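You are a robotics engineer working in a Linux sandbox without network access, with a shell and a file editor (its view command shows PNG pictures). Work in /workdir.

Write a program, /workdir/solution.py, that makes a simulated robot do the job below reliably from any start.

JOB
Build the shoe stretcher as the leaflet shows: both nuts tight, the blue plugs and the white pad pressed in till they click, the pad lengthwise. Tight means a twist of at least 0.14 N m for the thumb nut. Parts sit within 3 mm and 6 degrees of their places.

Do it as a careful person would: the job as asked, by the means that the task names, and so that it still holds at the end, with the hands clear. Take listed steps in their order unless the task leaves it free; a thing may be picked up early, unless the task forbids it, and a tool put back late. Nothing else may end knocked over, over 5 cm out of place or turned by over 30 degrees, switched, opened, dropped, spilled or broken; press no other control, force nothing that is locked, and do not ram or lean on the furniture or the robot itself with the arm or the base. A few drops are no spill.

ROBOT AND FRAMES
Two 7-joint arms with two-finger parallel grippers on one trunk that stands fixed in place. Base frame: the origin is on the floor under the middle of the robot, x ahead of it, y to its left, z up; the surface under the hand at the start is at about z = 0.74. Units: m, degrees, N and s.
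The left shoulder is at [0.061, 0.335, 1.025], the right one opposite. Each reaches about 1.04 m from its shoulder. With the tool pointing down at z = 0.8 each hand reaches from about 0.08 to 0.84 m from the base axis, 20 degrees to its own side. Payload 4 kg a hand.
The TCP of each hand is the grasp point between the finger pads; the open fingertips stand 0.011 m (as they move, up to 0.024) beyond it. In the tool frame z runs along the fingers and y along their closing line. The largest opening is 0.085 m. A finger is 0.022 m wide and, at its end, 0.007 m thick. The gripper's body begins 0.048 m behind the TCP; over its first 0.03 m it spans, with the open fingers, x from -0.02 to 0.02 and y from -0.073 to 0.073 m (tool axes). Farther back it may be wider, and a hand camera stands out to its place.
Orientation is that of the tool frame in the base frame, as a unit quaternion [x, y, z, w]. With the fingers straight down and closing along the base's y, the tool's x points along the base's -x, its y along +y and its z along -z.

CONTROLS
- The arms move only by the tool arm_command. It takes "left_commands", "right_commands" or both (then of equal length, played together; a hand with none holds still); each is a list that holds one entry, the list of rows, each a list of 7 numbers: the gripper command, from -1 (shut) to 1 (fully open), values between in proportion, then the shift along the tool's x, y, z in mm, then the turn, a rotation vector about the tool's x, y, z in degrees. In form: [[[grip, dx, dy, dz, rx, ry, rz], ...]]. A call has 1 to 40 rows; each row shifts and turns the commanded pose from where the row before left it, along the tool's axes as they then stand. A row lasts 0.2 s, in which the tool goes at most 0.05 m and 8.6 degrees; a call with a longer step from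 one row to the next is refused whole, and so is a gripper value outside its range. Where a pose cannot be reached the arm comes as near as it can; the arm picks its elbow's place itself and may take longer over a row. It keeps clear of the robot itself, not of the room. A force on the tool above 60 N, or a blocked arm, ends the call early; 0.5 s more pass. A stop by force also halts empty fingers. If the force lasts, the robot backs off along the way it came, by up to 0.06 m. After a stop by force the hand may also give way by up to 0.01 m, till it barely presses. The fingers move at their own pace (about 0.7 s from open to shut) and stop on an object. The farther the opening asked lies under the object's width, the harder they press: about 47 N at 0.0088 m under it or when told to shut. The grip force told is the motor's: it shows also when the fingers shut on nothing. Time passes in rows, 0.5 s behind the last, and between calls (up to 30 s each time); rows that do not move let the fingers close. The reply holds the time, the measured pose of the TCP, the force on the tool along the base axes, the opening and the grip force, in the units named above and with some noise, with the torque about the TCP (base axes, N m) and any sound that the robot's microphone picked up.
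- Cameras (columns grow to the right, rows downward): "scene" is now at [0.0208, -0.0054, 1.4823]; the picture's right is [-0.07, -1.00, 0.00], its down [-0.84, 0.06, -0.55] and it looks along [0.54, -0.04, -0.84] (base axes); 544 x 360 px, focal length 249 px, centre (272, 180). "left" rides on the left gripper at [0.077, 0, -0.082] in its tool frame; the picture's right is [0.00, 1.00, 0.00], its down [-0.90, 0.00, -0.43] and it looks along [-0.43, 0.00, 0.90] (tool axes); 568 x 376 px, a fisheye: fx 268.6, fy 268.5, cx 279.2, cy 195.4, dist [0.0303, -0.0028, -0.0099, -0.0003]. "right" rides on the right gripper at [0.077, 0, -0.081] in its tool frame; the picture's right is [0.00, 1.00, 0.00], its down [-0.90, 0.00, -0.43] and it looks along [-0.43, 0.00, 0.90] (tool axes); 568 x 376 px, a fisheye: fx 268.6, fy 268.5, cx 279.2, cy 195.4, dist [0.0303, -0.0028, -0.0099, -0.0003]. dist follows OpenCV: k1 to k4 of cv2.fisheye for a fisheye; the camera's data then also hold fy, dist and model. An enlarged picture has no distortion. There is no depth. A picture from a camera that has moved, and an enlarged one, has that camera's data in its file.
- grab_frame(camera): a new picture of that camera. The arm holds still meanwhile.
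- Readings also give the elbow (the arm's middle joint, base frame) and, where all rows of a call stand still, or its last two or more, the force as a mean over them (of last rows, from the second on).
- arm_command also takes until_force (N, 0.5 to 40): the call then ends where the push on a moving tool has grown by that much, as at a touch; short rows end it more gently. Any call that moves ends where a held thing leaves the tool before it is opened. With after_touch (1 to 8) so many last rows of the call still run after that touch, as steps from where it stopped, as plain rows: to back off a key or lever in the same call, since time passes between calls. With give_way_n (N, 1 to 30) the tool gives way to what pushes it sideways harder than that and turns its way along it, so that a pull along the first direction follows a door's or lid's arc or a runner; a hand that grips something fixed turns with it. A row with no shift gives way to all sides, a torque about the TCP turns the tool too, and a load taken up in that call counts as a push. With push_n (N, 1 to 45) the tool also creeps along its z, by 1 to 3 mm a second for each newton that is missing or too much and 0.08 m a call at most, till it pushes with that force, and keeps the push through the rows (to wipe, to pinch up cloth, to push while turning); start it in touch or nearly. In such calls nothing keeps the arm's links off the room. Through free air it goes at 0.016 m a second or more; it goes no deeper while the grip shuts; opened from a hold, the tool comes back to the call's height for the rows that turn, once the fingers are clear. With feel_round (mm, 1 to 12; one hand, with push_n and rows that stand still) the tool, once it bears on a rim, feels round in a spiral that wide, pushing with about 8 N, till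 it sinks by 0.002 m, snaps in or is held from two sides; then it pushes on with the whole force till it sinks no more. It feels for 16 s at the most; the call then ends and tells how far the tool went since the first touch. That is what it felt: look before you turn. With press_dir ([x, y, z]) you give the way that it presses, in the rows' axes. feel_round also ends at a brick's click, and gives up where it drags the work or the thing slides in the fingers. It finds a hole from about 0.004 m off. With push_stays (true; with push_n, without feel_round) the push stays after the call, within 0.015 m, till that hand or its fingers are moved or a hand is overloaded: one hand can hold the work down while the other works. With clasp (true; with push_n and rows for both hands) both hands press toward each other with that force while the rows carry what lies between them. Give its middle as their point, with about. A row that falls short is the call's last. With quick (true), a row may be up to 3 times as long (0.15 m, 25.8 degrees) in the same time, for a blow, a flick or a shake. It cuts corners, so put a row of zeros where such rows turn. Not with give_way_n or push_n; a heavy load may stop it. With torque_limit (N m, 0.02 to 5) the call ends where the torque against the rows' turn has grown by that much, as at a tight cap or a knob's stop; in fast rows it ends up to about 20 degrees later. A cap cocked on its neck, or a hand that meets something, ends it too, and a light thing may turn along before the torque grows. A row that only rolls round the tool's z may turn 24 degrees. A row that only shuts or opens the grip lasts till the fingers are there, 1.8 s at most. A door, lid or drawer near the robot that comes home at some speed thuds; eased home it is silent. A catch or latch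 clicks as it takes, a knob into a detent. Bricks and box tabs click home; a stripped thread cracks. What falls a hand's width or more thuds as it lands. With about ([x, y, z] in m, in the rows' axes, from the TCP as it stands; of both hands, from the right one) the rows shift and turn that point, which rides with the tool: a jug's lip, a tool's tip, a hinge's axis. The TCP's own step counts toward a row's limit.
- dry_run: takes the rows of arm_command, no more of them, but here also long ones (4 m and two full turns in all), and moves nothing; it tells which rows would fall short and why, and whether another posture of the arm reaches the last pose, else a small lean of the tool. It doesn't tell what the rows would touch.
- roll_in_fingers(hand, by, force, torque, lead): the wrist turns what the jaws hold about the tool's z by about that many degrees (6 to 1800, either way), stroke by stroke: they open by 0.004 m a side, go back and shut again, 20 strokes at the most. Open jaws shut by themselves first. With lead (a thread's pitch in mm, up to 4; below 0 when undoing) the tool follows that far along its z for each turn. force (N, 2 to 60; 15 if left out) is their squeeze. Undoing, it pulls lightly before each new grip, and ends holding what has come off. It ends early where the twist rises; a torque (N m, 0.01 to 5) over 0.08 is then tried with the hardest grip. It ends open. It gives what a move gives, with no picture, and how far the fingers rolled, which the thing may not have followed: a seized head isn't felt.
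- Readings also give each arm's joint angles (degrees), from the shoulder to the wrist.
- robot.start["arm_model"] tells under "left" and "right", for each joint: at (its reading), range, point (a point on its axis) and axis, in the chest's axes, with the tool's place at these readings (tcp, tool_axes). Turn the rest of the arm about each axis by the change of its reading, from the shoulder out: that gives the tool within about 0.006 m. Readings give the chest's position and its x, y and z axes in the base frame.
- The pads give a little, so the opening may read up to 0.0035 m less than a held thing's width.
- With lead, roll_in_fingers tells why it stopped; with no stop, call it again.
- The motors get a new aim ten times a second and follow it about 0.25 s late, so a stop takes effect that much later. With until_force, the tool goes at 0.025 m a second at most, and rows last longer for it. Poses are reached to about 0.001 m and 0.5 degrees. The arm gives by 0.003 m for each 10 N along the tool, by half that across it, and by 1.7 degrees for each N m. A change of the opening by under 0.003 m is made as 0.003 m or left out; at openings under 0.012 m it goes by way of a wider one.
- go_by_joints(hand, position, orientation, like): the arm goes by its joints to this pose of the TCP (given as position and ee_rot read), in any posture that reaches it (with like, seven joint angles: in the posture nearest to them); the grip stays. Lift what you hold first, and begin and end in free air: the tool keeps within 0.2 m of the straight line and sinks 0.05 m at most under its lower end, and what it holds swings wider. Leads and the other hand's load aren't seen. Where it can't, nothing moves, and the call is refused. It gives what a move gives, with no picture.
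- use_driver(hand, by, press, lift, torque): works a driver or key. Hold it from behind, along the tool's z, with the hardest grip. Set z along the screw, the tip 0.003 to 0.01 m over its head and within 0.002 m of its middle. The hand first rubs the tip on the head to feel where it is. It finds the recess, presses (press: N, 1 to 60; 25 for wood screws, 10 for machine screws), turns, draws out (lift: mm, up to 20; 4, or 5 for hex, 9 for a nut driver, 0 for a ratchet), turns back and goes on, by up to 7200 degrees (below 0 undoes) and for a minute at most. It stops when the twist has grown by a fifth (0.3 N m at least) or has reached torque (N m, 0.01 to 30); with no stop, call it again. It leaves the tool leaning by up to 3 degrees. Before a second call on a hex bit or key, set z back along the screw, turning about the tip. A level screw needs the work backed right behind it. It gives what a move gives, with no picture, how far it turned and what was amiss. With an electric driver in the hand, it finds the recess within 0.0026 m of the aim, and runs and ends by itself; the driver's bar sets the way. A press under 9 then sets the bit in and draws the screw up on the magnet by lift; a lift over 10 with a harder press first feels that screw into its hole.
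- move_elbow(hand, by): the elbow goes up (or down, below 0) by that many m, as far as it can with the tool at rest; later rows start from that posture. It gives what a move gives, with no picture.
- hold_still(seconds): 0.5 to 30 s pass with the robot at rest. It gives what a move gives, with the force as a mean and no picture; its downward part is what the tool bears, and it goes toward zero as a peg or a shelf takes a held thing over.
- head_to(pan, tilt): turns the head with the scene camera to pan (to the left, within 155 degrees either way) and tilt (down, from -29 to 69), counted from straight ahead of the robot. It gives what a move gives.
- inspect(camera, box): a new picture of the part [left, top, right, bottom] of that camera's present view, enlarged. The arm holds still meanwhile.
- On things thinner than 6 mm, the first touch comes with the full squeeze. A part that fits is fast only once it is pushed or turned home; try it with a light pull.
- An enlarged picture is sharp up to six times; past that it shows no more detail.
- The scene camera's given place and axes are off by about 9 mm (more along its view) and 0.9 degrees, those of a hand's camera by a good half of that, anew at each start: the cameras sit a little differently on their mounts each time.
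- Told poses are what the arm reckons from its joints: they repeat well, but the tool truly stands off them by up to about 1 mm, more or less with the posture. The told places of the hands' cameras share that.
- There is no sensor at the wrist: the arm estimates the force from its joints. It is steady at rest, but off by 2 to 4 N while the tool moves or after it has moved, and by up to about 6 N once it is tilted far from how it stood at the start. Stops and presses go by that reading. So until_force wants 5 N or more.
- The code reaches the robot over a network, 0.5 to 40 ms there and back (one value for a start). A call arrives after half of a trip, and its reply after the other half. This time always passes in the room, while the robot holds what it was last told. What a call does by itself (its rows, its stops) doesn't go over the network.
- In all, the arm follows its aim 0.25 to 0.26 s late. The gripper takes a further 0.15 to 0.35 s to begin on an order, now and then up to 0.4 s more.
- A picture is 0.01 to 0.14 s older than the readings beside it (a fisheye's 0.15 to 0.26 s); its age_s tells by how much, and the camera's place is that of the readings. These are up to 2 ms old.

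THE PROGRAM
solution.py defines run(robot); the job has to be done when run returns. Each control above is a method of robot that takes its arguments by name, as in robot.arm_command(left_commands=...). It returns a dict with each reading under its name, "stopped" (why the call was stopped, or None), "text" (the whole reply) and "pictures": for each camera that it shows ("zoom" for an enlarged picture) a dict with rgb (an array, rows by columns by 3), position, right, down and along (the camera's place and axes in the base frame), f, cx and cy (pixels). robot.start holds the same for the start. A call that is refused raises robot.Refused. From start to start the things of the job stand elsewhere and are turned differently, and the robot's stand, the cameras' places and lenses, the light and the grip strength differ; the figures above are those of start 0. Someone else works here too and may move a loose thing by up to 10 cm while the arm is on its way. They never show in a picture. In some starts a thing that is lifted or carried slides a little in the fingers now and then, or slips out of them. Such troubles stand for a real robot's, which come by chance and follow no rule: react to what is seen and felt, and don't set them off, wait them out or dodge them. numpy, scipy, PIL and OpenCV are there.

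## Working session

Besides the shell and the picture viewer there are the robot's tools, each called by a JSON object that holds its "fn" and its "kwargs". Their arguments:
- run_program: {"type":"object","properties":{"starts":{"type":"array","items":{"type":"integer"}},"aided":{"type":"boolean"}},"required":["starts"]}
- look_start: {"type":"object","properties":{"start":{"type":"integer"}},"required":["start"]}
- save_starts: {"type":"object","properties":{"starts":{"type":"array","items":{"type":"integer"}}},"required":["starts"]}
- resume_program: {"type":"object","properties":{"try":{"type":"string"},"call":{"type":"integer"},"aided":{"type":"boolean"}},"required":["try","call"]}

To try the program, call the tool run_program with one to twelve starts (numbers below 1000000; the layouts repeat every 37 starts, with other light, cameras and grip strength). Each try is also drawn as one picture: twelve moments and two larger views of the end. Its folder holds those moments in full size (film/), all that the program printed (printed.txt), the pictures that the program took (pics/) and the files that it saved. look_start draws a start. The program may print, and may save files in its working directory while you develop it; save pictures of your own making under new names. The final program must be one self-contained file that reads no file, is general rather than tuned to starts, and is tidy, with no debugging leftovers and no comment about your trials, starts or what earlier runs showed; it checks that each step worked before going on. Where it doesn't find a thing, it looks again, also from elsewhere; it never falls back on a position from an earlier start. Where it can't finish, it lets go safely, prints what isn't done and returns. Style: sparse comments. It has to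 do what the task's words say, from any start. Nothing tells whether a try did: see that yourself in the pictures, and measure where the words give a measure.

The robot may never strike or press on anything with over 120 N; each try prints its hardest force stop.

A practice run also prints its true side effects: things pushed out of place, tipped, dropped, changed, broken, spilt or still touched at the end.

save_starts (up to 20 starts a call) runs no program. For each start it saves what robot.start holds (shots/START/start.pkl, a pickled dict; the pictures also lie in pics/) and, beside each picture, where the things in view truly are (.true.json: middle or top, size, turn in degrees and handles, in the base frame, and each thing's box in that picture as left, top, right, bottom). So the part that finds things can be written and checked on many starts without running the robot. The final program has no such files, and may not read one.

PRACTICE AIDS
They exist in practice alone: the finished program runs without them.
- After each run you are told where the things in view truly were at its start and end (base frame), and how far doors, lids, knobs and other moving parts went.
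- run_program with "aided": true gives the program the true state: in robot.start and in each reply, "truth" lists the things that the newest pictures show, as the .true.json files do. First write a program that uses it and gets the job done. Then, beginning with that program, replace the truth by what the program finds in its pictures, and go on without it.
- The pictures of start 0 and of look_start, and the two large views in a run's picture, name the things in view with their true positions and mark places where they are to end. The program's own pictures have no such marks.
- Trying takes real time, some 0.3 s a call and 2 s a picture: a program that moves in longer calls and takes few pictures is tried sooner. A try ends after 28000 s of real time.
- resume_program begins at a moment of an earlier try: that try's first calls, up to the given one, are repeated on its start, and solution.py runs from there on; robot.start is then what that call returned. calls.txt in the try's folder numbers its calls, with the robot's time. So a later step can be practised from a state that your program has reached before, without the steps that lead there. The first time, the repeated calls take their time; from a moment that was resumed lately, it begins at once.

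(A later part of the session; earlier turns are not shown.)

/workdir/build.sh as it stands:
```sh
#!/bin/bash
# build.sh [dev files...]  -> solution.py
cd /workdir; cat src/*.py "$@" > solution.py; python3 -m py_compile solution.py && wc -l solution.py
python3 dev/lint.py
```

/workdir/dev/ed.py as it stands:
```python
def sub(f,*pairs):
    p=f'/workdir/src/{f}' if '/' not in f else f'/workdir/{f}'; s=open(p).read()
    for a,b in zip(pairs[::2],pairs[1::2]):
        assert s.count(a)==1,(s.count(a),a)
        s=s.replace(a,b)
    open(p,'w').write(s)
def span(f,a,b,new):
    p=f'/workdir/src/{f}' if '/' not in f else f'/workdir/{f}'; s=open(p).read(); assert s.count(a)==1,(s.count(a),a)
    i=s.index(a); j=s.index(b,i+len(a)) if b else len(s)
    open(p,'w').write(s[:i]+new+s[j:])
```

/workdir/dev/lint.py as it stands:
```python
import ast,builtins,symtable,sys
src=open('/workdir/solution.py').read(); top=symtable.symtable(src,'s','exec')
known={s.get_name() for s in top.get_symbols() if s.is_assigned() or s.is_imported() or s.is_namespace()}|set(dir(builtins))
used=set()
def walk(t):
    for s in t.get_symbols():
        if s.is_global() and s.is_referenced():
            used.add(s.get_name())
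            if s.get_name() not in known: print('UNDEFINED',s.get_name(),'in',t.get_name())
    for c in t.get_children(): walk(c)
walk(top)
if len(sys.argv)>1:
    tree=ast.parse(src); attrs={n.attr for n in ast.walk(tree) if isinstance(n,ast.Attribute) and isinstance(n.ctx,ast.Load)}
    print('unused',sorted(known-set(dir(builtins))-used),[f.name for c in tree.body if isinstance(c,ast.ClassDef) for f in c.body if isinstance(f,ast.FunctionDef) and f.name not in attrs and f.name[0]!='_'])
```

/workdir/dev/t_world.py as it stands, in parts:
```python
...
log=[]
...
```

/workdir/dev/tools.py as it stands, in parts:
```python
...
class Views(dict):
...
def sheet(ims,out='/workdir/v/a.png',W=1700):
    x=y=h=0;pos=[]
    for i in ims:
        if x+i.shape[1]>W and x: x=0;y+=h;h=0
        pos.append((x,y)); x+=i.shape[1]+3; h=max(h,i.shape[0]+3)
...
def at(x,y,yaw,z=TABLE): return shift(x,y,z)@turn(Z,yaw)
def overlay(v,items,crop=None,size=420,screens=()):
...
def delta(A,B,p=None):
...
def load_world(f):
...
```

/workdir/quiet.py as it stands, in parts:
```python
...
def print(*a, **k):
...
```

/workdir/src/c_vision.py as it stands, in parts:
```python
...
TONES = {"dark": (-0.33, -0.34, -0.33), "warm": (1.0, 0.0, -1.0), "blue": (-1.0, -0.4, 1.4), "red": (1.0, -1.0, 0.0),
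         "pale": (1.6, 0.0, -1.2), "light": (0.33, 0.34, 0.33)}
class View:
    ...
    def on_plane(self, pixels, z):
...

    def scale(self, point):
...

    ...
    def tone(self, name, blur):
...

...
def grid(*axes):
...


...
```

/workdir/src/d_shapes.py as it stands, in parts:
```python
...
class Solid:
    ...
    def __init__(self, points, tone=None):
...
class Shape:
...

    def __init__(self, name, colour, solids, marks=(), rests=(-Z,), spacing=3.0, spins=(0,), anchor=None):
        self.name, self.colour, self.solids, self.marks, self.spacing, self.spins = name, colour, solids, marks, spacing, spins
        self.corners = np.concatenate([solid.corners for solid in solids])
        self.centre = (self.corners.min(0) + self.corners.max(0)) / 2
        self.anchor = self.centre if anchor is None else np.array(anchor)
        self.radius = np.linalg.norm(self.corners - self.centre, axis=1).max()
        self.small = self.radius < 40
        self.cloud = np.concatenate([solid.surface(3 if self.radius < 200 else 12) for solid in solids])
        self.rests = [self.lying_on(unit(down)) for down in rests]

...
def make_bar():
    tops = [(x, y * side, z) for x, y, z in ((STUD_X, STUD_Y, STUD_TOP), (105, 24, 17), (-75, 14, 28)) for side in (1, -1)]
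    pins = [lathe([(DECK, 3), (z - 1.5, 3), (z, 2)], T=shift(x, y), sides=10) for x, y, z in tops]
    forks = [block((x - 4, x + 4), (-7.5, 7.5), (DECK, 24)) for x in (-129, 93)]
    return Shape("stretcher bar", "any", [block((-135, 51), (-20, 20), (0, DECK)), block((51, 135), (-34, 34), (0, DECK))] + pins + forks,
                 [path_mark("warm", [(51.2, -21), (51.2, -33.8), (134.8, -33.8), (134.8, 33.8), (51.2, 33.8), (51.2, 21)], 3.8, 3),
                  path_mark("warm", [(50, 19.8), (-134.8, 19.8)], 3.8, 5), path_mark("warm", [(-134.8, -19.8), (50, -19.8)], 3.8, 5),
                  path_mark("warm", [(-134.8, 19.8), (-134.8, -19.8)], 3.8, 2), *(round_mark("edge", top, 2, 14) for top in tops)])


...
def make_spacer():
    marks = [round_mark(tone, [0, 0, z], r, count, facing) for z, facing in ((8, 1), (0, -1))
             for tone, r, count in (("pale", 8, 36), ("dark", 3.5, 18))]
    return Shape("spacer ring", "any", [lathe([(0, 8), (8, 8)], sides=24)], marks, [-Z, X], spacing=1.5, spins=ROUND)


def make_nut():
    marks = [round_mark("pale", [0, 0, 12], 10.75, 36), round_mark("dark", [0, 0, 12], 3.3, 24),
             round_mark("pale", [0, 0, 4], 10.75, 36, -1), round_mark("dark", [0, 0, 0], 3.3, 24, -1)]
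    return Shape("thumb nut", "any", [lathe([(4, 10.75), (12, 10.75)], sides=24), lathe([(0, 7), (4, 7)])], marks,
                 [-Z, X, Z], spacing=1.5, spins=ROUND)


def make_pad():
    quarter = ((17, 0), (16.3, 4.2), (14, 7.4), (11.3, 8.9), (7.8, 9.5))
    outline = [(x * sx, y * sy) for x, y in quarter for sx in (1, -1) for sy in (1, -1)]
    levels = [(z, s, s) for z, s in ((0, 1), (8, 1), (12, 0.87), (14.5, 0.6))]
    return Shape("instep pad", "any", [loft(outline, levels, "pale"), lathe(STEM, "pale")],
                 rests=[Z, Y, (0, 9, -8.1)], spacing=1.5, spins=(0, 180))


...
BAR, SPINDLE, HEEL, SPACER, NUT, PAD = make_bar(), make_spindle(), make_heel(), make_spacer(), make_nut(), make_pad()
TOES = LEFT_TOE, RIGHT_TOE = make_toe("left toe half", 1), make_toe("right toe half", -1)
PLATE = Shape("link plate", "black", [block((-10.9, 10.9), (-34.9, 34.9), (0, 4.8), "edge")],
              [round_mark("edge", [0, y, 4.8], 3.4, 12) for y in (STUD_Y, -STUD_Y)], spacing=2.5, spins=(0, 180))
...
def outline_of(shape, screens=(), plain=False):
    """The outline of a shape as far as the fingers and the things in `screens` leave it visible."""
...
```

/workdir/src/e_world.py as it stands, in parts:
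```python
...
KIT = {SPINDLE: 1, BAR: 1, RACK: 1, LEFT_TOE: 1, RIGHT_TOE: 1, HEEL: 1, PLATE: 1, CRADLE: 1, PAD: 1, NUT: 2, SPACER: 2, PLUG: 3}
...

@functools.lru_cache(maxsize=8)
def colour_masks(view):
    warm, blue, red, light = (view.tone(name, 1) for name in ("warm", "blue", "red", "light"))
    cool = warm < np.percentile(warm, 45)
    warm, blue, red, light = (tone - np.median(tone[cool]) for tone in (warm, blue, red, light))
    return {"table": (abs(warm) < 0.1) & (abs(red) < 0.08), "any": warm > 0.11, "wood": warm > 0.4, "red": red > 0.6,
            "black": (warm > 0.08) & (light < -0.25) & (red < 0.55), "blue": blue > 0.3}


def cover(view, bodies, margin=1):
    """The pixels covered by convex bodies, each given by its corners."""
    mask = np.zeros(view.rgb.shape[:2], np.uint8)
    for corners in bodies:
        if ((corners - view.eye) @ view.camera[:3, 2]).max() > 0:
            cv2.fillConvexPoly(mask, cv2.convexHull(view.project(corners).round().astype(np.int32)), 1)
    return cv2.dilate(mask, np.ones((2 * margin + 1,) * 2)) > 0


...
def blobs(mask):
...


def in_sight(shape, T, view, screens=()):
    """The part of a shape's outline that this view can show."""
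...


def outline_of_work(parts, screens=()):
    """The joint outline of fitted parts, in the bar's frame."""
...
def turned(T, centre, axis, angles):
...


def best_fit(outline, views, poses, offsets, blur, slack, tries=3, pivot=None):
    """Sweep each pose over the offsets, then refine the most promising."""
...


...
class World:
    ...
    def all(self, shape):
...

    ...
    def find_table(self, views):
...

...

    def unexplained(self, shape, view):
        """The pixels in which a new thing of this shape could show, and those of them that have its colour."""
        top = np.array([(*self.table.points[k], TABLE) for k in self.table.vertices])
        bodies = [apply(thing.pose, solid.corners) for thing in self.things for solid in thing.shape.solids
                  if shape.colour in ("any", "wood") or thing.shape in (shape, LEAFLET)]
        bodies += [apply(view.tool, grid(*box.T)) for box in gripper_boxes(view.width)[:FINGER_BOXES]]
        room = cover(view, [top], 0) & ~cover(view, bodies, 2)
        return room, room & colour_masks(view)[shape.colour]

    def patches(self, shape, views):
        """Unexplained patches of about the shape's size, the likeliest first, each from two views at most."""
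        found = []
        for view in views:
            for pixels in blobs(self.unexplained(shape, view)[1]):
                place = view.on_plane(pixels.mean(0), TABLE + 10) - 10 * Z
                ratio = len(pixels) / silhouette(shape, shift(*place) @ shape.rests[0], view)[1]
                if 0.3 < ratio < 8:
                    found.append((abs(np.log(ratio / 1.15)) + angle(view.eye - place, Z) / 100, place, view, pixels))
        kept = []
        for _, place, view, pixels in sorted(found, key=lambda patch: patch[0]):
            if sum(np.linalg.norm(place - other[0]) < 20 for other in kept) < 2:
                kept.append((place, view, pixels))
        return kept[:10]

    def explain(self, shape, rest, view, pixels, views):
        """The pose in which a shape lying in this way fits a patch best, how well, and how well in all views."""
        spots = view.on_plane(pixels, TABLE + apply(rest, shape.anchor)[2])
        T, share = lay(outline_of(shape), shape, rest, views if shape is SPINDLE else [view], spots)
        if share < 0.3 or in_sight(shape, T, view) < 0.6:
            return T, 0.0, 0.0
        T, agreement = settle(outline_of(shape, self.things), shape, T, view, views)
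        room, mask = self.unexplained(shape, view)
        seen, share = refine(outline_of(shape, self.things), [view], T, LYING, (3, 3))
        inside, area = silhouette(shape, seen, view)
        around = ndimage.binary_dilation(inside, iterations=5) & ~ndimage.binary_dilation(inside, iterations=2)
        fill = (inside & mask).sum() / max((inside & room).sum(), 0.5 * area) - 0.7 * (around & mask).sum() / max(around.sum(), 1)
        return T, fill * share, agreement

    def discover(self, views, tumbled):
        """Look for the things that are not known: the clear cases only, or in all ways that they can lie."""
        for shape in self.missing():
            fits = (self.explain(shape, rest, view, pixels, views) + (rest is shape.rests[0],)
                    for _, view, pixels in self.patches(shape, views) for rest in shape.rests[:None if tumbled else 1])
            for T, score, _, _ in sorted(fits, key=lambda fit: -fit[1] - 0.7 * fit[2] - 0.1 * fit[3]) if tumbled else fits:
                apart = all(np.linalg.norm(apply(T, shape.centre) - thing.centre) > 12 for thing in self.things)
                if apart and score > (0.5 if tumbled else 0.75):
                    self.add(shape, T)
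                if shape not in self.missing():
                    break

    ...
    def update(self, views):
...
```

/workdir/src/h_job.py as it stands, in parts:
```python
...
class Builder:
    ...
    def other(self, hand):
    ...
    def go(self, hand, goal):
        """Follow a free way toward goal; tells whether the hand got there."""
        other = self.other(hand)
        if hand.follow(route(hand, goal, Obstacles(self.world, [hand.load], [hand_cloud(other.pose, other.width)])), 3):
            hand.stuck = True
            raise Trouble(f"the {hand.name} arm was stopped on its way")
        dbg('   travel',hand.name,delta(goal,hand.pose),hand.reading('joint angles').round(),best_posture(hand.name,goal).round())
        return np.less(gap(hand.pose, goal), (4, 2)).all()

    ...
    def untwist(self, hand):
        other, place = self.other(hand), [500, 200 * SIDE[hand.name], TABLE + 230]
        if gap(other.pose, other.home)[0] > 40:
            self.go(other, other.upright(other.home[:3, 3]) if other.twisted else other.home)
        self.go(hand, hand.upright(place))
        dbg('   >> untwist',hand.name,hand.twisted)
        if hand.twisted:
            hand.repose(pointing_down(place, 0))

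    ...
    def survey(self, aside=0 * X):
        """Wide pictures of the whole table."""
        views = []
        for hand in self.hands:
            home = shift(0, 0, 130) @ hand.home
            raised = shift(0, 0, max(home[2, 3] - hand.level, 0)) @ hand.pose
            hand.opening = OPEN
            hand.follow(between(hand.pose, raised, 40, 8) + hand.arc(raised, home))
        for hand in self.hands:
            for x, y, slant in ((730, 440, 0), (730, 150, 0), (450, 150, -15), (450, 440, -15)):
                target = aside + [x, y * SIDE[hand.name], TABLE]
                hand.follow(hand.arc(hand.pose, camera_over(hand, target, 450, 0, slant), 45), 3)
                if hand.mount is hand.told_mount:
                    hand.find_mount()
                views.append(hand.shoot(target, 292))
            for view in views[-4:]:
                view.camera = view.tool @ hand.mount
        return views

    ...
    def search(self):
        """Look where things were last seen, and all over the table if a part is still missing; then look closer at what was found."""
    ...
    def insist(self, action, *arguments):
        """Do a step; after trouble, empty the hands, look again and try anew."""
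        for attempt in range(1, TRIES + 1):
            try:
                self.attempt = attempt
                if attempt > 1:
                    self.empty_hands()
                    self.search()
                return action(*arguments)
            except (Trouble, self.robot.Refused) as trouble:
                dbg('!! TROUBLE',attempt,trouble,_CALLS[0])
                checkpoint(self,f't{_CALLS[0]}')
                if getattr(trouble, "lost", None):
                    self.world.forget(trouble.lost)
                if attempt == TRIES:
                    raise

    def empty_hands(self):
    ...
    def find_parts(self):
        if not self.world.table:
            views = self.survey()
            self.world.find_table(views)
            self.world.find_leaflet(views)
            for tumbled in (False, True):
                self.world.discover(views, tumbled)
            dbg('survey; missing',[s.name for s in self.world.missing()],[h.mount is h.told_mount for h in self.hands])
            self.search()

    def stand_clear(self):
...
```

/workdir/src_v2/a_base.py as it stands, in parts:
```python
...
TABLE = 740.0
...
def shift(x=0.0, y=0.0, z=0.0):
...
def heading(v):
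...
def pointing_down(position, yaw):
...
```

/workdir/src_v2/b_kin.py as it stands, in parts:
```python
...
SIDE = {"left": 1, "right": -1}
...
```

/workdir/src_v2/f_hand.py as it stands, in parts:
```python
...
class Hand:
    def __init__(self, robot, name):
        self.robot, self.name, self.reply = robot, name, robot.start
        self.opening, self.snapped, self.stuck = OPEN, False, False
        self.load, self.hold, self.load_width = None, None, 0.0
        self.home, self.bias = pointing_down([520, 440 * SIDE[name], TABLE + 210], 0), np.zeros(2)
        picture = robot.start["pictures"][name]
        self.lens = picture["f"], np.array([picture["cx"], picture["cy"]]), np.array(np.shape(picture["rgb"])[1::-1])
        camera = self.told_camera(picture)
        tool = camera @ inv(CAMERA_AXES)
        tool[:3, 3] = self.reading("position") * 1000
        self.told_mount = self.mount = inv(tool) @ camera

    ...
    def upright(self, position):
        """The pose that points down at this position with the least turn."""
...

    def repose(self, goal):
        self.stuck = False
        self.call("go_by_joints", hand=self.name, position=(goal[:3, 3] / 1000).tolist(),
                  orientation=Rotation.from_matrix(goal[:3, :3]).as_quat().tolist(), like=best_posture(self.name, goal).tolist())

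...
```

```bash
cd /workdir && cat dev/ed.py && cat > /tmp/e.py <<'E'
exec(open('/workdir/dev/ed.py').read())
sub('h_job','''        for hand in self.hands:
            home = shift(0, 0, 130) @ hand.home
''','''        for hand in sorted(self.hands, key=lambda hand: hand.twisted):
            if hand.twisted:
                with contextlib.suppress(self.robot.Refused):
                    hand.repose()
            home = shift(0, 0, 130) @ hand.home
''','''        other, place = self.other(hand), [500, 200 * SIDE[hand.name], TABLE + 230]
''','''        other = self.other(hand)
''','''hand.upright(place))''','''hand.upright(hand.clearing))''','''hand.repose(pointing_down(place, 0))''','''hand.repose()''',
'''                    self.empty_hands()
                    self.search()
''','''                    self.empty_hands()
                    self.find_parts()
''','''for h in self.hands])
            self.search()
''','''for h in self.hands])
        self.search()
''')
sub('f_hand','''    def repose(self, goal):
        self.stuck = False
''','''    def repose(self):
        """Go by the joints into a good posture, where there is room for that."""
        self.stuck, goal = False, pointing_down(self.clearing, 0)
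''','''        self.home, self.bias = pointing_down([520, 440 * SIDE[name], TABLE + 210], 0), np.zeros(2)
''','''        self.home, self.clearing = pointing_down([520, 440 * SIDE[name], TABLE + 210], 0), [500, 200 * SIDE[name], TABLE + 230]
        self.bias = np.zeros(2)
''')
E
python3 /tmp/e.py; sed -i 's/def lite(h,robot,name): h.robot,h.name,h.reply,h.home=robot,name,robot.start,\(.*\)$/def lite(h,robot,name): h.robot,h.name,h.reply,h.home=robot,name,robot.start,\1; h.clearing=[500, 200 * SIDE[name], TABLE + 230]/' dev/rec.py; grep -n "def lite" dev/rec.py; ./build.sh dev/rec.py
```

```text
def sub(f,*pairs):
    p=f'/workdir/src/{f}' if '/' not in f else f'/workdir/{f}'; s=open(p).read()
    for a,b in zip(pairs[::2],pairs[1::2]):
        assert s.count(a)==1,(s.count(a),a)
        s=s.replace(a,b)
    open(p,'w').write(s)
def span(f,a,b,new):
    p=f'/workdir/src/{f}' if '/' not in f else f'/workdir/{f}'; s=open(p).read(); assert s.count(a)==1,(s.count(a),a)
    i=s.index(a); j=s.index(b,i+len(a)) if b else len(s)
    open(p,'w').write(s[:i]+new+s[j:])
41:    def lite(h,robot,name): h.robot,h.name,h.reply,h.home=robot,name,robot.start,pointing_down([520, 440 * SIDE[name], TABLE + 210], 0); h.clearing=[500, 200 * SIDE[name], TABLE + 230]
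2043 solution.pyTraceback (most recent call last):
  File "/tmp/e.py", line 2, in <module>
    sub('h_job','''        for hand in self.hands:
    ~~~^^^^^^^^^^^^^^^^^^^^^^^^^^^^^^^^^^^^^^^^^^^
                home = shift(0, 0, 130) @ hand.home
                ^^^^^^^^^^^^^^^^^^^^^^^^^^^^^^^^^^^
    ...<15 lines>...
            self.search()
            ^^^^^^^^^^^^^
    ''')
    ^^^^
  File "<string>", line 2, in sub
FileNotFoundError: [Errno 2] No such file or directory: '/workdir/src/h_job'
```

```bash
cd /workdir && grep -c clearing src/f_hand.py src/h_job.py; sed -i "s/sub('h_job',/sub('h_job.py',/; s/sub('f_hand',/sub('f_hand.py',/" /tmp/e.py && python3 /tmp/e.py; grep -n clearing src/*.py | cut -c1-160; ./build.sh dev/rec.py
cat > dev/t_mask.py <<'E'
exec(open('/workdir/dev/tools.py').read())
size=int(os.environ.get('S',400)); ims=[]
def local(v,mm):
    k=int(mm*v.scale(v.on_plane(v.centre,TABLE))/2)*2+1
    d=cv2.GaussianBlur(v.log-np.log(cv2.medianBlur(v.rgb,min(k,255)).astype(np.float32)+12),(0,0),1)
    return (d@TONES['warm']>0.08)|(d@TONES['light']>0.1)
for a in sys.argv[1:]:
    if a.isdigit():
        v=V[int(a)]
        im=np.zeros_like(v.rgb); im[...,0]=local(v,60)*255; im[...,1]=local(v,170)*255
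        ims+=[overlay(v,[],size=size),cv2.resize(im,(size,size),interpolation=cv2.INTER_AREA)]
    else: V=Views(a)
sheet(ims,W=1650)
E
python3 dev/t_mask.py runs/045_start55 6 13 7 runs/042_start17 13 14 runs/045_start78 6
```

```text
src/f_hand.py:0
src/h_job.py:0
src/f_hand.py:23:        self.home, self.clearing = pointing_down([520, 440 * SIDE[name], TABLE + 210], 0), [500, 200 * SIDE[name], TABLE + 230]
src/f_hand.py:152:        self.stuck, goal = False, pointing_down(self.clearing, 0)
src/h_job.py:68:        self.go(hand, hand.upright(hand.clearing))
2048 solution.py
```

View /workdir/v/a.png

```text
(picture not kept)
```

```bash
cd /workdir && cat > /tmp/e.py <<'E'
exec(open('/workdir/dev/ed.py').read())
span('e_world.py','@functools.lru_cache(maxsize=8)\ndef colour_masks','def cover(','''@functools.lru_cache(maxsize=8)
def colour_masks(view):
    """In sunlight a pale thing has the table's colour; it then shows only as "white" or as a "speck" on its surroundings."""
    warm, blue, red, light = (view.tone(name, 1) for name in ("warm", "blue", "red", "light"))
    cool = warm < np.percentile(warm, 45)
    warm, blue, red, light = (tone - np.median(tone[cool]) for tone in (warm, blue, red, light))
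    window = min(int(30 * view.scale(view.on_plane(view.centre, TABLE))), 100) * 2 + 1
    local = view.tone("edge", 1) - np.log(cv2.medianBlur(np.ascontiguousarray(view.rgb, np.uint8), window) + np.float32(12))
    return {"table": (abs(warm) < 0.1) & (abs(red) < 0.08), "any": warm > 0.11, "wood": warm > 0.4, "red": red > 0.6,
            "black": (warm > 0.08) & (light < -0.25) & (red < 0.55), "blue": blue > 0.3,
            "white": light > np.percentile(light, 99) - 0.04, "speck": (local @ TONES["warm"] > 0.08) | (local @ TONES["light"] > 0.1),
            "stain": local @ TONES["dark"] > 0.25}


''')
sub('e_world.py',
'''it then shows only as "white" or as a "speck" on its surroundings."""''','''it then shows only as "white" or as a "speck" on its surroundings, a dark one as a "stain"."""''',
'def unexplained(self, shape, view):','def unexplained(self, shape, colour, view):',
'''those of them that have its colour."""''','''those of them that have this colour."""''',
'if shape.colour in ("any", "wood") or thing','if colour not in ("red", "black", "blue") or thing',
'colour_masks(view)[shape.colour]','colour_masks(view)[colour]',
'def patches(self, shape, views):','def patches(self, shape, colour, views):',
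'blobs(self.unexplained(shape, view)[1])','blobs(self.unexplained(shape, colour, view)[1])',
'def explain(self, shape, rest, view, pixels, views):','def explain(self, shape, colour, rest, view, pixels, views):',
'room, mask = self.unexplained(shape, view)','room, mask = self.unexplained(shape, colour, view)',
'''            fits = (self.explain(shape, rest, view, pixels, views) + (rest is shape.rests[0],)
                    for _, view, pixels in self.patches(shape, views) for rest in shape.rests[:None if tumbled else 1])
''','''            fits = (self.explain(shape, colour, rest, view, pixels, views) + (rest is shape.rests[0],) for colour in shape.colours.split()
                    for _, view, pixels in self.patches(shape, colour, views) for rest in shape.rests[:None if tumbled else 1])
''')
sub('d_shapes.py','def __init__(self, name, colour, solids,','def __init__(self, name, colours, solids,',
'self.name, self.colour, self.solids, self.marks, self.spacing, self.spins = name, colour, solids','self.name, self.colours, self.solids, self.marks, self.spacing, self.spins = name, colours, solids',
'"stretcher bar", "any"','"stretcher bar", "any white"','"spacer ring", "any"','"spacer ring", "any speck"','"thumb nut", "any"','"thumb nut", "any speck"',
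'"instep pad", "any"','"instep pad", "any speck"','"link plate", "black"','"link plate", "black stain"')
E
python3 /tmp/e.py; grep -n "\.colour\b" src/*.py dev/*.py | cut -c1-140; ./build.sh dev/rec.py
(timeout 500 python3 dev/t_world.py runs/045_start{55,12,47,78} > /tmp/a.txt 2>&1 &  timeout 500 python3 dev/t_world.py runs/042_start17 runs/045_start{91,54,53,82}  > /tmp/b.txt 2>&1; wait); cut -c1-420 /tmp/a.txt /tmp/b.txt
```

```text
2053 solution.py
55 2+60s [ 224. -697.] [1062.  694.] [1002.  -63.  873.] MISSING [] [] low [('bar', 0.63), ('toe', 0.67), ('nut', 0.47), ('nut', 0.59), ('nut', 0.64), ('nut', 0.65), ('bar', 0.63), ('nut', 0.47), ('nut', 0.59), ('nut', 0.56), ('nut', 0.64), ('nut', 0.6), ('nut', 0.65), ('nut', 0.6)] 154
12 2+24s [ 219. -746.] [1063.  645.] [960.  25. 873.] MISSING [] [] low [('toe', 0.74), ('toe', 0.58), ('plate', 0.69), ('plug', 0.72), ('toe', 0.62), ('toe', 0.55), ('toe', 0.52), ('toe', 0.47), ('toe', 0.74), ('toe', 0.51), ('toe', 0.59), ('toe', 0.49), ('toe', 0.5), ('toe', 0.49), ('toe', 0.52), ('toe', 0.58), ('toe', 0.51)] 62
47 2+12s [ 322. -697.] [1064.  696.] [1025.   -6.  872.] MISSING [] [] low [('toe', 0.7), ('toe', 0.61), ('plate', 0.67), ('nut', 0.71)] 30
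78 2+23s [ 220. -699.] [1063.  697.] [ 958. -114.  872.] MISSING [] [] low [('toe', 0.72), ('toe', 0.6), ('toe', 0.65), ('nut', 0.63), ('nut', 0.57), ('nut', 0.66), ('nut', 0.7), ('nut', 0.63), ('nut', 0.49), ('nut', 0.55), ('nut', 0.57), ('nut', 0.46), ('nut', 0.66), ('nut', 0.57), ('nut', 0.62), ('nut', 0.7), ('nut', 0.59), ('nut', 0.66)] 119
17 1+25s [ 219. -655.] [1135.  752.] [876.   4. 872.] MISSING [] [] low [('toe', 0.62), ('toe', 0.54), ('toe', 0.67), ('toe', 0.54), ('toe', 0.47), ('toe', 0.67), ('toe', 0.63), ('toe', 0.49), ('toe', 0.47)] 83
91 2+65s [ 222. -646.] [1062.  745.] [878.   3. 872.] MISSING [] [] low [('bar', 0.66), ('bar', 0.55), ('toe', 0.56), ('nut', 0.71), ('nut', 0.68), ('nut', 0.68), ('nut', 0.68), ('plug', 0.74), ('plug', 0.7), ('bar', 0.66), ('bar', 0.55), ('bar', 0.55), ('nut', 0.71), ('nut', 0.54), ('nut', 0.64), ('nut', 0.68), ('nut', 0.47), ('nut', 0.65), ('nut', 0.68), ('nut', 0.62), ('nut', 0.68), ('nut', 0.54), ('nut', 0.61), (
54 2+44s [ 222. -647.] [1063.  746.] [878.   3. 872.] MISSING [] [] low [('bar', 0.63), ('bar', 0.68), ('toe', 0.7), ('nut', 0.68), ('nut', 0.63), ('nut', 0.66), ('nut', 0.66), ('bar', 0.63), ('bar', 0.68), ('nut', 0.68), ('nut', 0.61), ('nut', 0.48), ('nut', 0.63), ('nut', 0.49), ('nut', 0.57), ('nut', 0.66), ('nut', 0.49), ('nut', 0.58), ('nut', 0.66), ('nut', 0.62), ('nut', 0.48)] 131
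53 2+12s [ 321. -696.] [1061.  699.] [1065.  -58.  872.] MISSING [] [] low [('toe', 0.6), ('nut', 0.66)] 41
82 2+45s [ 220. -744.] [1062.  647.] [896.  63. 872.] MISSING [] [('stretcher bar', [5.0, 3.0, 7.0])] low [('bar', 0.74), ('bar', 0.65), ('bar', 0.46), ('bar', 0.54), ('toe', 0.5), ('bar', 0.74), ('bar', 0.65), ('bar', 0.46), ('bar', 0.54)] 60
```

```bash
cd /workdir; cat > dev/t_bar.py <<'E'
exec(open('/workdir/dev/tools.py').read())
import re
marks=list(BAR.marks)
def tone(t): BAR.marks=[(t if m[0] in('warm','pale') else m[0],*m[1:]) for m in marks]
for d in sys.argv[1:]:
    V=Views(d); txt=open(d+'/out.txt').read()
    if not os.path.exists(d+'/ck_1.pkl'):
        views=[V[n] for n in V.meta if V.meta[n]['radius']==292][:8]; W=World(); W.find_table(views); tone('warm')
        K=dict(KIT); KIT.clear(); KIT.update({SPINDLE:1,BAR:1}); W.discover(views,True); KIT.update(K); T=W.all(BAR)[0].pose; T=at(*T[:2,3],heading(T[:3,0]))
        cases=[(v,T,outline_of(BAR)) for v in views if in_sight(BAR,T,v)>.6]
    else:
        cases=[]; parts=re.split(r'== checkpoint ',txt)
        n=int(re.findall(r'confirm stretcher bar \[(\d+)',txt.split('== checkpoint 0')[0])[-1]) if 'confirm stretcher bar' in txt else None
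        if n: W=load_world(d+'/ck_0.pkl'); cases.append((V[n],W.all(BAR)[0].pose,outline_of(BAR)))
        for k in range(3):
            p=[p for p in parts if p.startswith(f'{k} ')][0]; W=load_world(d+f'/ck_{k}.pkl'); n=int(re.findall(r'^work (\d+)',p,re.M)[0])
            cases.append((V[n],W.all(BAR)[0].pose,outline_of_work(W.work)))
    for v,T,o in cases:
        row=[];ref=None
        for t in ('warm','pale','edge'):
            tone(t); p=v.m['target']
            U,s=best_fit(o,[v],turned(T,p,Z,(-1.5,0,1.5)),grid(range(-7,8),range(-7,8),[0]),1,(3,3,.1,.02,.02,2),2,p)
            ref=U if ref is None else ref; row.append(f'{t} {s:.2f} {delta(ref,U,p)[[0,1,5]]}'.ljust(32))
        print(d[5:],v.n,*row,flush=True)
E
(timeout 500 python3 dev/t_bar.py runs/042_start{17,2,3,5,6,7,11,13} > /tmp/a.txt 2>&1 &  timeout 500 python3 dev/t_bar.py runs/045_start{55,91,54,82,78}  > /tmp/b.txt 2>&1; wait); cat /tmp/a.txt /tmp/b.txt
```

```text
Traceback (most recent call last):
  File "/workdir/dev/t_bar.py", line 13, in <module>
    n=int(re.findall(r'confirm stretcher bar \[(\d+)',txt.split('== checkpoint 0')[0])[-1]) if 'confirm stretcher bar' in txt else None
          ~~~~~~~~~~~~~~~~~~~~~~~~~~~~~~~~~~~~~~~~~~~~~~~~~~~~~~~~~~~~~~~~~~~~~~~~~~~~^^^^
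IndexError: list index out of range
045_start55 6 warm 0.84 [ 0. -0. -0.]          pale 0.84 [-0.21 -0.08 -0.  ]    edge 0.81 [-0.39 -0.18 -0.02]   
045_start55 13 warm 0.81 [-0.  0. -0.]          pale 0.81 [-0.17 -0.17  0.06]    edge 0.78 [-0.3  -0.05  0.07]   
045_start91 6 warm 0.73 [ 0.  0. -0.]          pale 0.81 [-3.13  1.21  1.04]    edge 0.80 [-3.54  1.21  1.1 ]   
045_start91 13 warm 0.85 [0. 0. 0.]             pale 0.87 [1.48 1.64 0.6 ]       edge 0.82 [1.45 1.97 0.66]      
045_start54 6 warm 0.64 [-0.  0. -0.]          pale 0.87 [-0.   -1.31 -1.03]    edge 0.86 [-0.16 -1.42 -1.06]   
045_start54 13 warm 0.77 [0. 0. 0.]             pale 0.85 [-3.3   2.78 -0.12]    edge 0.83 [-3.65  3.01 -0.13]   
045_start82 6 warm 0.87 [-0.  0.  0.]          pale 0.89 [ 0.26  0.02 -0.02]    edge 0.87 [ 0.1  -0.14 -0.02]   
045_start82 13 warm 0.69 [-0.  0.  0.]          pale 0.85 [1.25 3.11 0.84]       edge 0.84 [1.25 3.19 0.94]      
045_start78 6 warm 0.84 [0. 0. 0.]             pale 0.86 [-1.85 -0.12  0.43]    edge 0.85 [-2.59 -0.34  0.63]   
045_start78 13 warm 0.87 [ 0. -0.  0.]          pale 0.88 [-0.7   0.92 -0.01]    edge 0.83 [-1.31  1.04 -0.1 ]   
```

```bash
cd /workdir && sed -i 's/confirm stretcher bar \\\[(/confirm stretcher bar \\[?(/' dev/t_bar.py && timeout 550 python3 dev/t_bar.py runs/042_start{17,2,3,5,6,7,11,13}
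```

```text
042_start17 25 warm 0.72 [0. 0. 0.]             pale 0.86 [-0.37  0.09  0.1 ]    edge 0.82 [-0.18  0.03  0.18]   
042_start17 28 warm 0.71 [0. 0. 0.]             pale 0.80 [-0.03 -0.12  0.22]    edge 0.82 [-0.01 -0.43  0.11]   
042_start17 32 warm 0.72 [-0. -0.  0.]          pale 0.72 [0.05 0.01 0.13]       edge 0.71 [0.1  0.04 0.06]      
042_start17 36 warm 0.25 [0. 0. 0.]             pale 0.68 [-6.08 -0.9   0.13]    edge 0.65 [-5.98 -0.9   0.51]   
042_start2 17 warm 0.88 [-0.  0. -0.]          pale 0.89 [ 0.05  0.03 -0.03]    edge 0.88 [0.04 0.01 0.01]      
042_start2 20 warm 0.86 [-0.  0.  0.]          pale 0.85 [ 0.16 -0.03  0.1 ]    edge 0.86 [ 0.09 -0.    0.03]   
042_start2 29 warm 0.60 [ 0.  0. -0.]          pale 0.60 [ 0.03 -0.01  0.  ]    edge 0.59 [ 0.07 -0.03  0.04]   
042_start2 38 warm 0.59 [-0.  0.  0.]          pale 0.59 [ 0.12 -0.06  0.02]    edge 0.60 [ 0.18 -0.14  0.07]   
042_start3 17 warm 0.93 [ 0.  0. -0.]          pale 0.94 [-0.06  0.02  0.03]    edge 0.94 [-0.08  0.02  0.02]   
042_start3 20 warm 0.81 [ 0.  0. -0.]          pale 0.86 [0.03 0.39 0.05]       edge 0.84 [-0.03  0.19  0.07]   
042_start3 24 warm 0.67 [ 0.  0. -0.]          pale 0.68 [ 0.08 -0.13  0.11]    edge 0.69 [ 0.1  -0.13  0.3 ]   
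042_start3 28 warm 0.63 [0. 0. 0.]             pale 0.63 [ 0.04 -0.03  0.06]    edge 0.62 [0.02 0.06 0.05]      
042_start5 17 warm 0.91 [0. 0. 0.]             pale 0.91 [-0.06 -0.    0.04]    edge 0.91 [-0.16  0.02 -0.  ]   
042_start5 20 warm 0.85 [0. 0. 0.]             pale 0.85 [ 0.05 -0.17  0.09]    edge 0.85 [ 0.07 -0.18  0.07]   
042_start5 24 warm 0.56 [ 0. -0. -0.]          pale 0.56 [ 0.02 -0.07  0.04]    edge 0.56 [ 0.    0.84 -0.08]   
042_start5 31 warm 0.63 [0. 0. 0.]             pale 0.63 [ 0.15 -0.08  0.02]    edge 0.63 [ 0.14 -0.09  0.09]   
042_start6 17 warm 0.91 [-0.  0.  0.]          pale 0.93 [-0.17  0.02  0.08]    edge 0.89 [-0.33 -0.21  0.18]   
042_start6 20 warm 0.89 [0. 0. 0.]             pale 0.90 [-0.14 -0.04  0.01]    edge 0.87 [-0.11 -0.22  0.06]   
042_start6 26 warm 0.72 [ 0. -0.  0.]          pale 0.72 [ 0.07  0.12 -0.11]    edge 0.72 [ 0.09 -0.06 -0.2 ]   
042_start6 32 warm 0.63 [ 0.  0. -0.]          pale 0.63 [ 0.25 -0.12  0.04]    edge 0.58 [ 0.36 -0.29  0.13]   
042_start7 17 warm 0.87 [0. 0. 0.]             pale 0.89 [-0.17 -0.06  0.06]    edge 0.88 [-0.1  -0.03  0.09]   
042_start7 20 warm 0.81 [0. 0. 0.]             pale 0.86 [-0.15  0.01  0.05]    edge 0.83 [-0.13 -0.01  0.06]   
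042_start7 24 warm 0.66 [-0.  0. -0.]          pale 0.67 [ 0.08  0.   -0.04]    edge 0.63 [ 0.05 -0.   -0.31]   
042_start7 28 warm 0.66 [0. 0. 0.]             pale 0.66 [-0.02  0.04  0.04]    edge 0.64 [-0.08  0.06  0.3 ]   
042_start11 17 warm 0.93 [0. 0. 0.]             pale 0.92 [-0.02  0.28 -0.04]    edge 0.92 [-0.01  0.5   0.13]   
042_start11 20 warm 0.87 [ 0.  0. -0.]          pale 0.86 [ 0.08  0.06 -0.01]    edge 0.83 [ 0.37  0.18 -0.22]   
042_start11 27 warm 0.75 [-0.  0. -0.]          pale 0.75 [ 0.02  0.14 -0.08]    edge 0.67 [-0.01  0.44  0.26]   
042_start11 31 warm 0.60 [0. 0. 0.]             pale 0.59 [0.01 0.07 0.02]       edge 0.57 [-0.07  0.07  0.11]   
042_start13 17 warm 0.81 [-0.  0.  0.]          pale 0.88 [-0.22  0.11 -0.12]    edge 0.88 [-0.05  0.17 -0.14]   
042_start13 20 warm 0.75 [ 0. -0.  0.]          pale 0.83 [-0.09  0.13 -0.19]    edge 0.81 [-0.21 -0.11 -0.1 ]   
042_start13 26 warm 0.70 [-0.  0.  0.]          pale 0.70 [ 0.04  0.01 -0.04]    edge 0.69 [ 0.14 -0.01  0.14]   
042_start13 30 warm 0.63 [-0.  0. -0.]          pale 0.63 [-0.11  0.06 -0.12]    edge 0.63 [-0.1   0.12 -0.01]   
```

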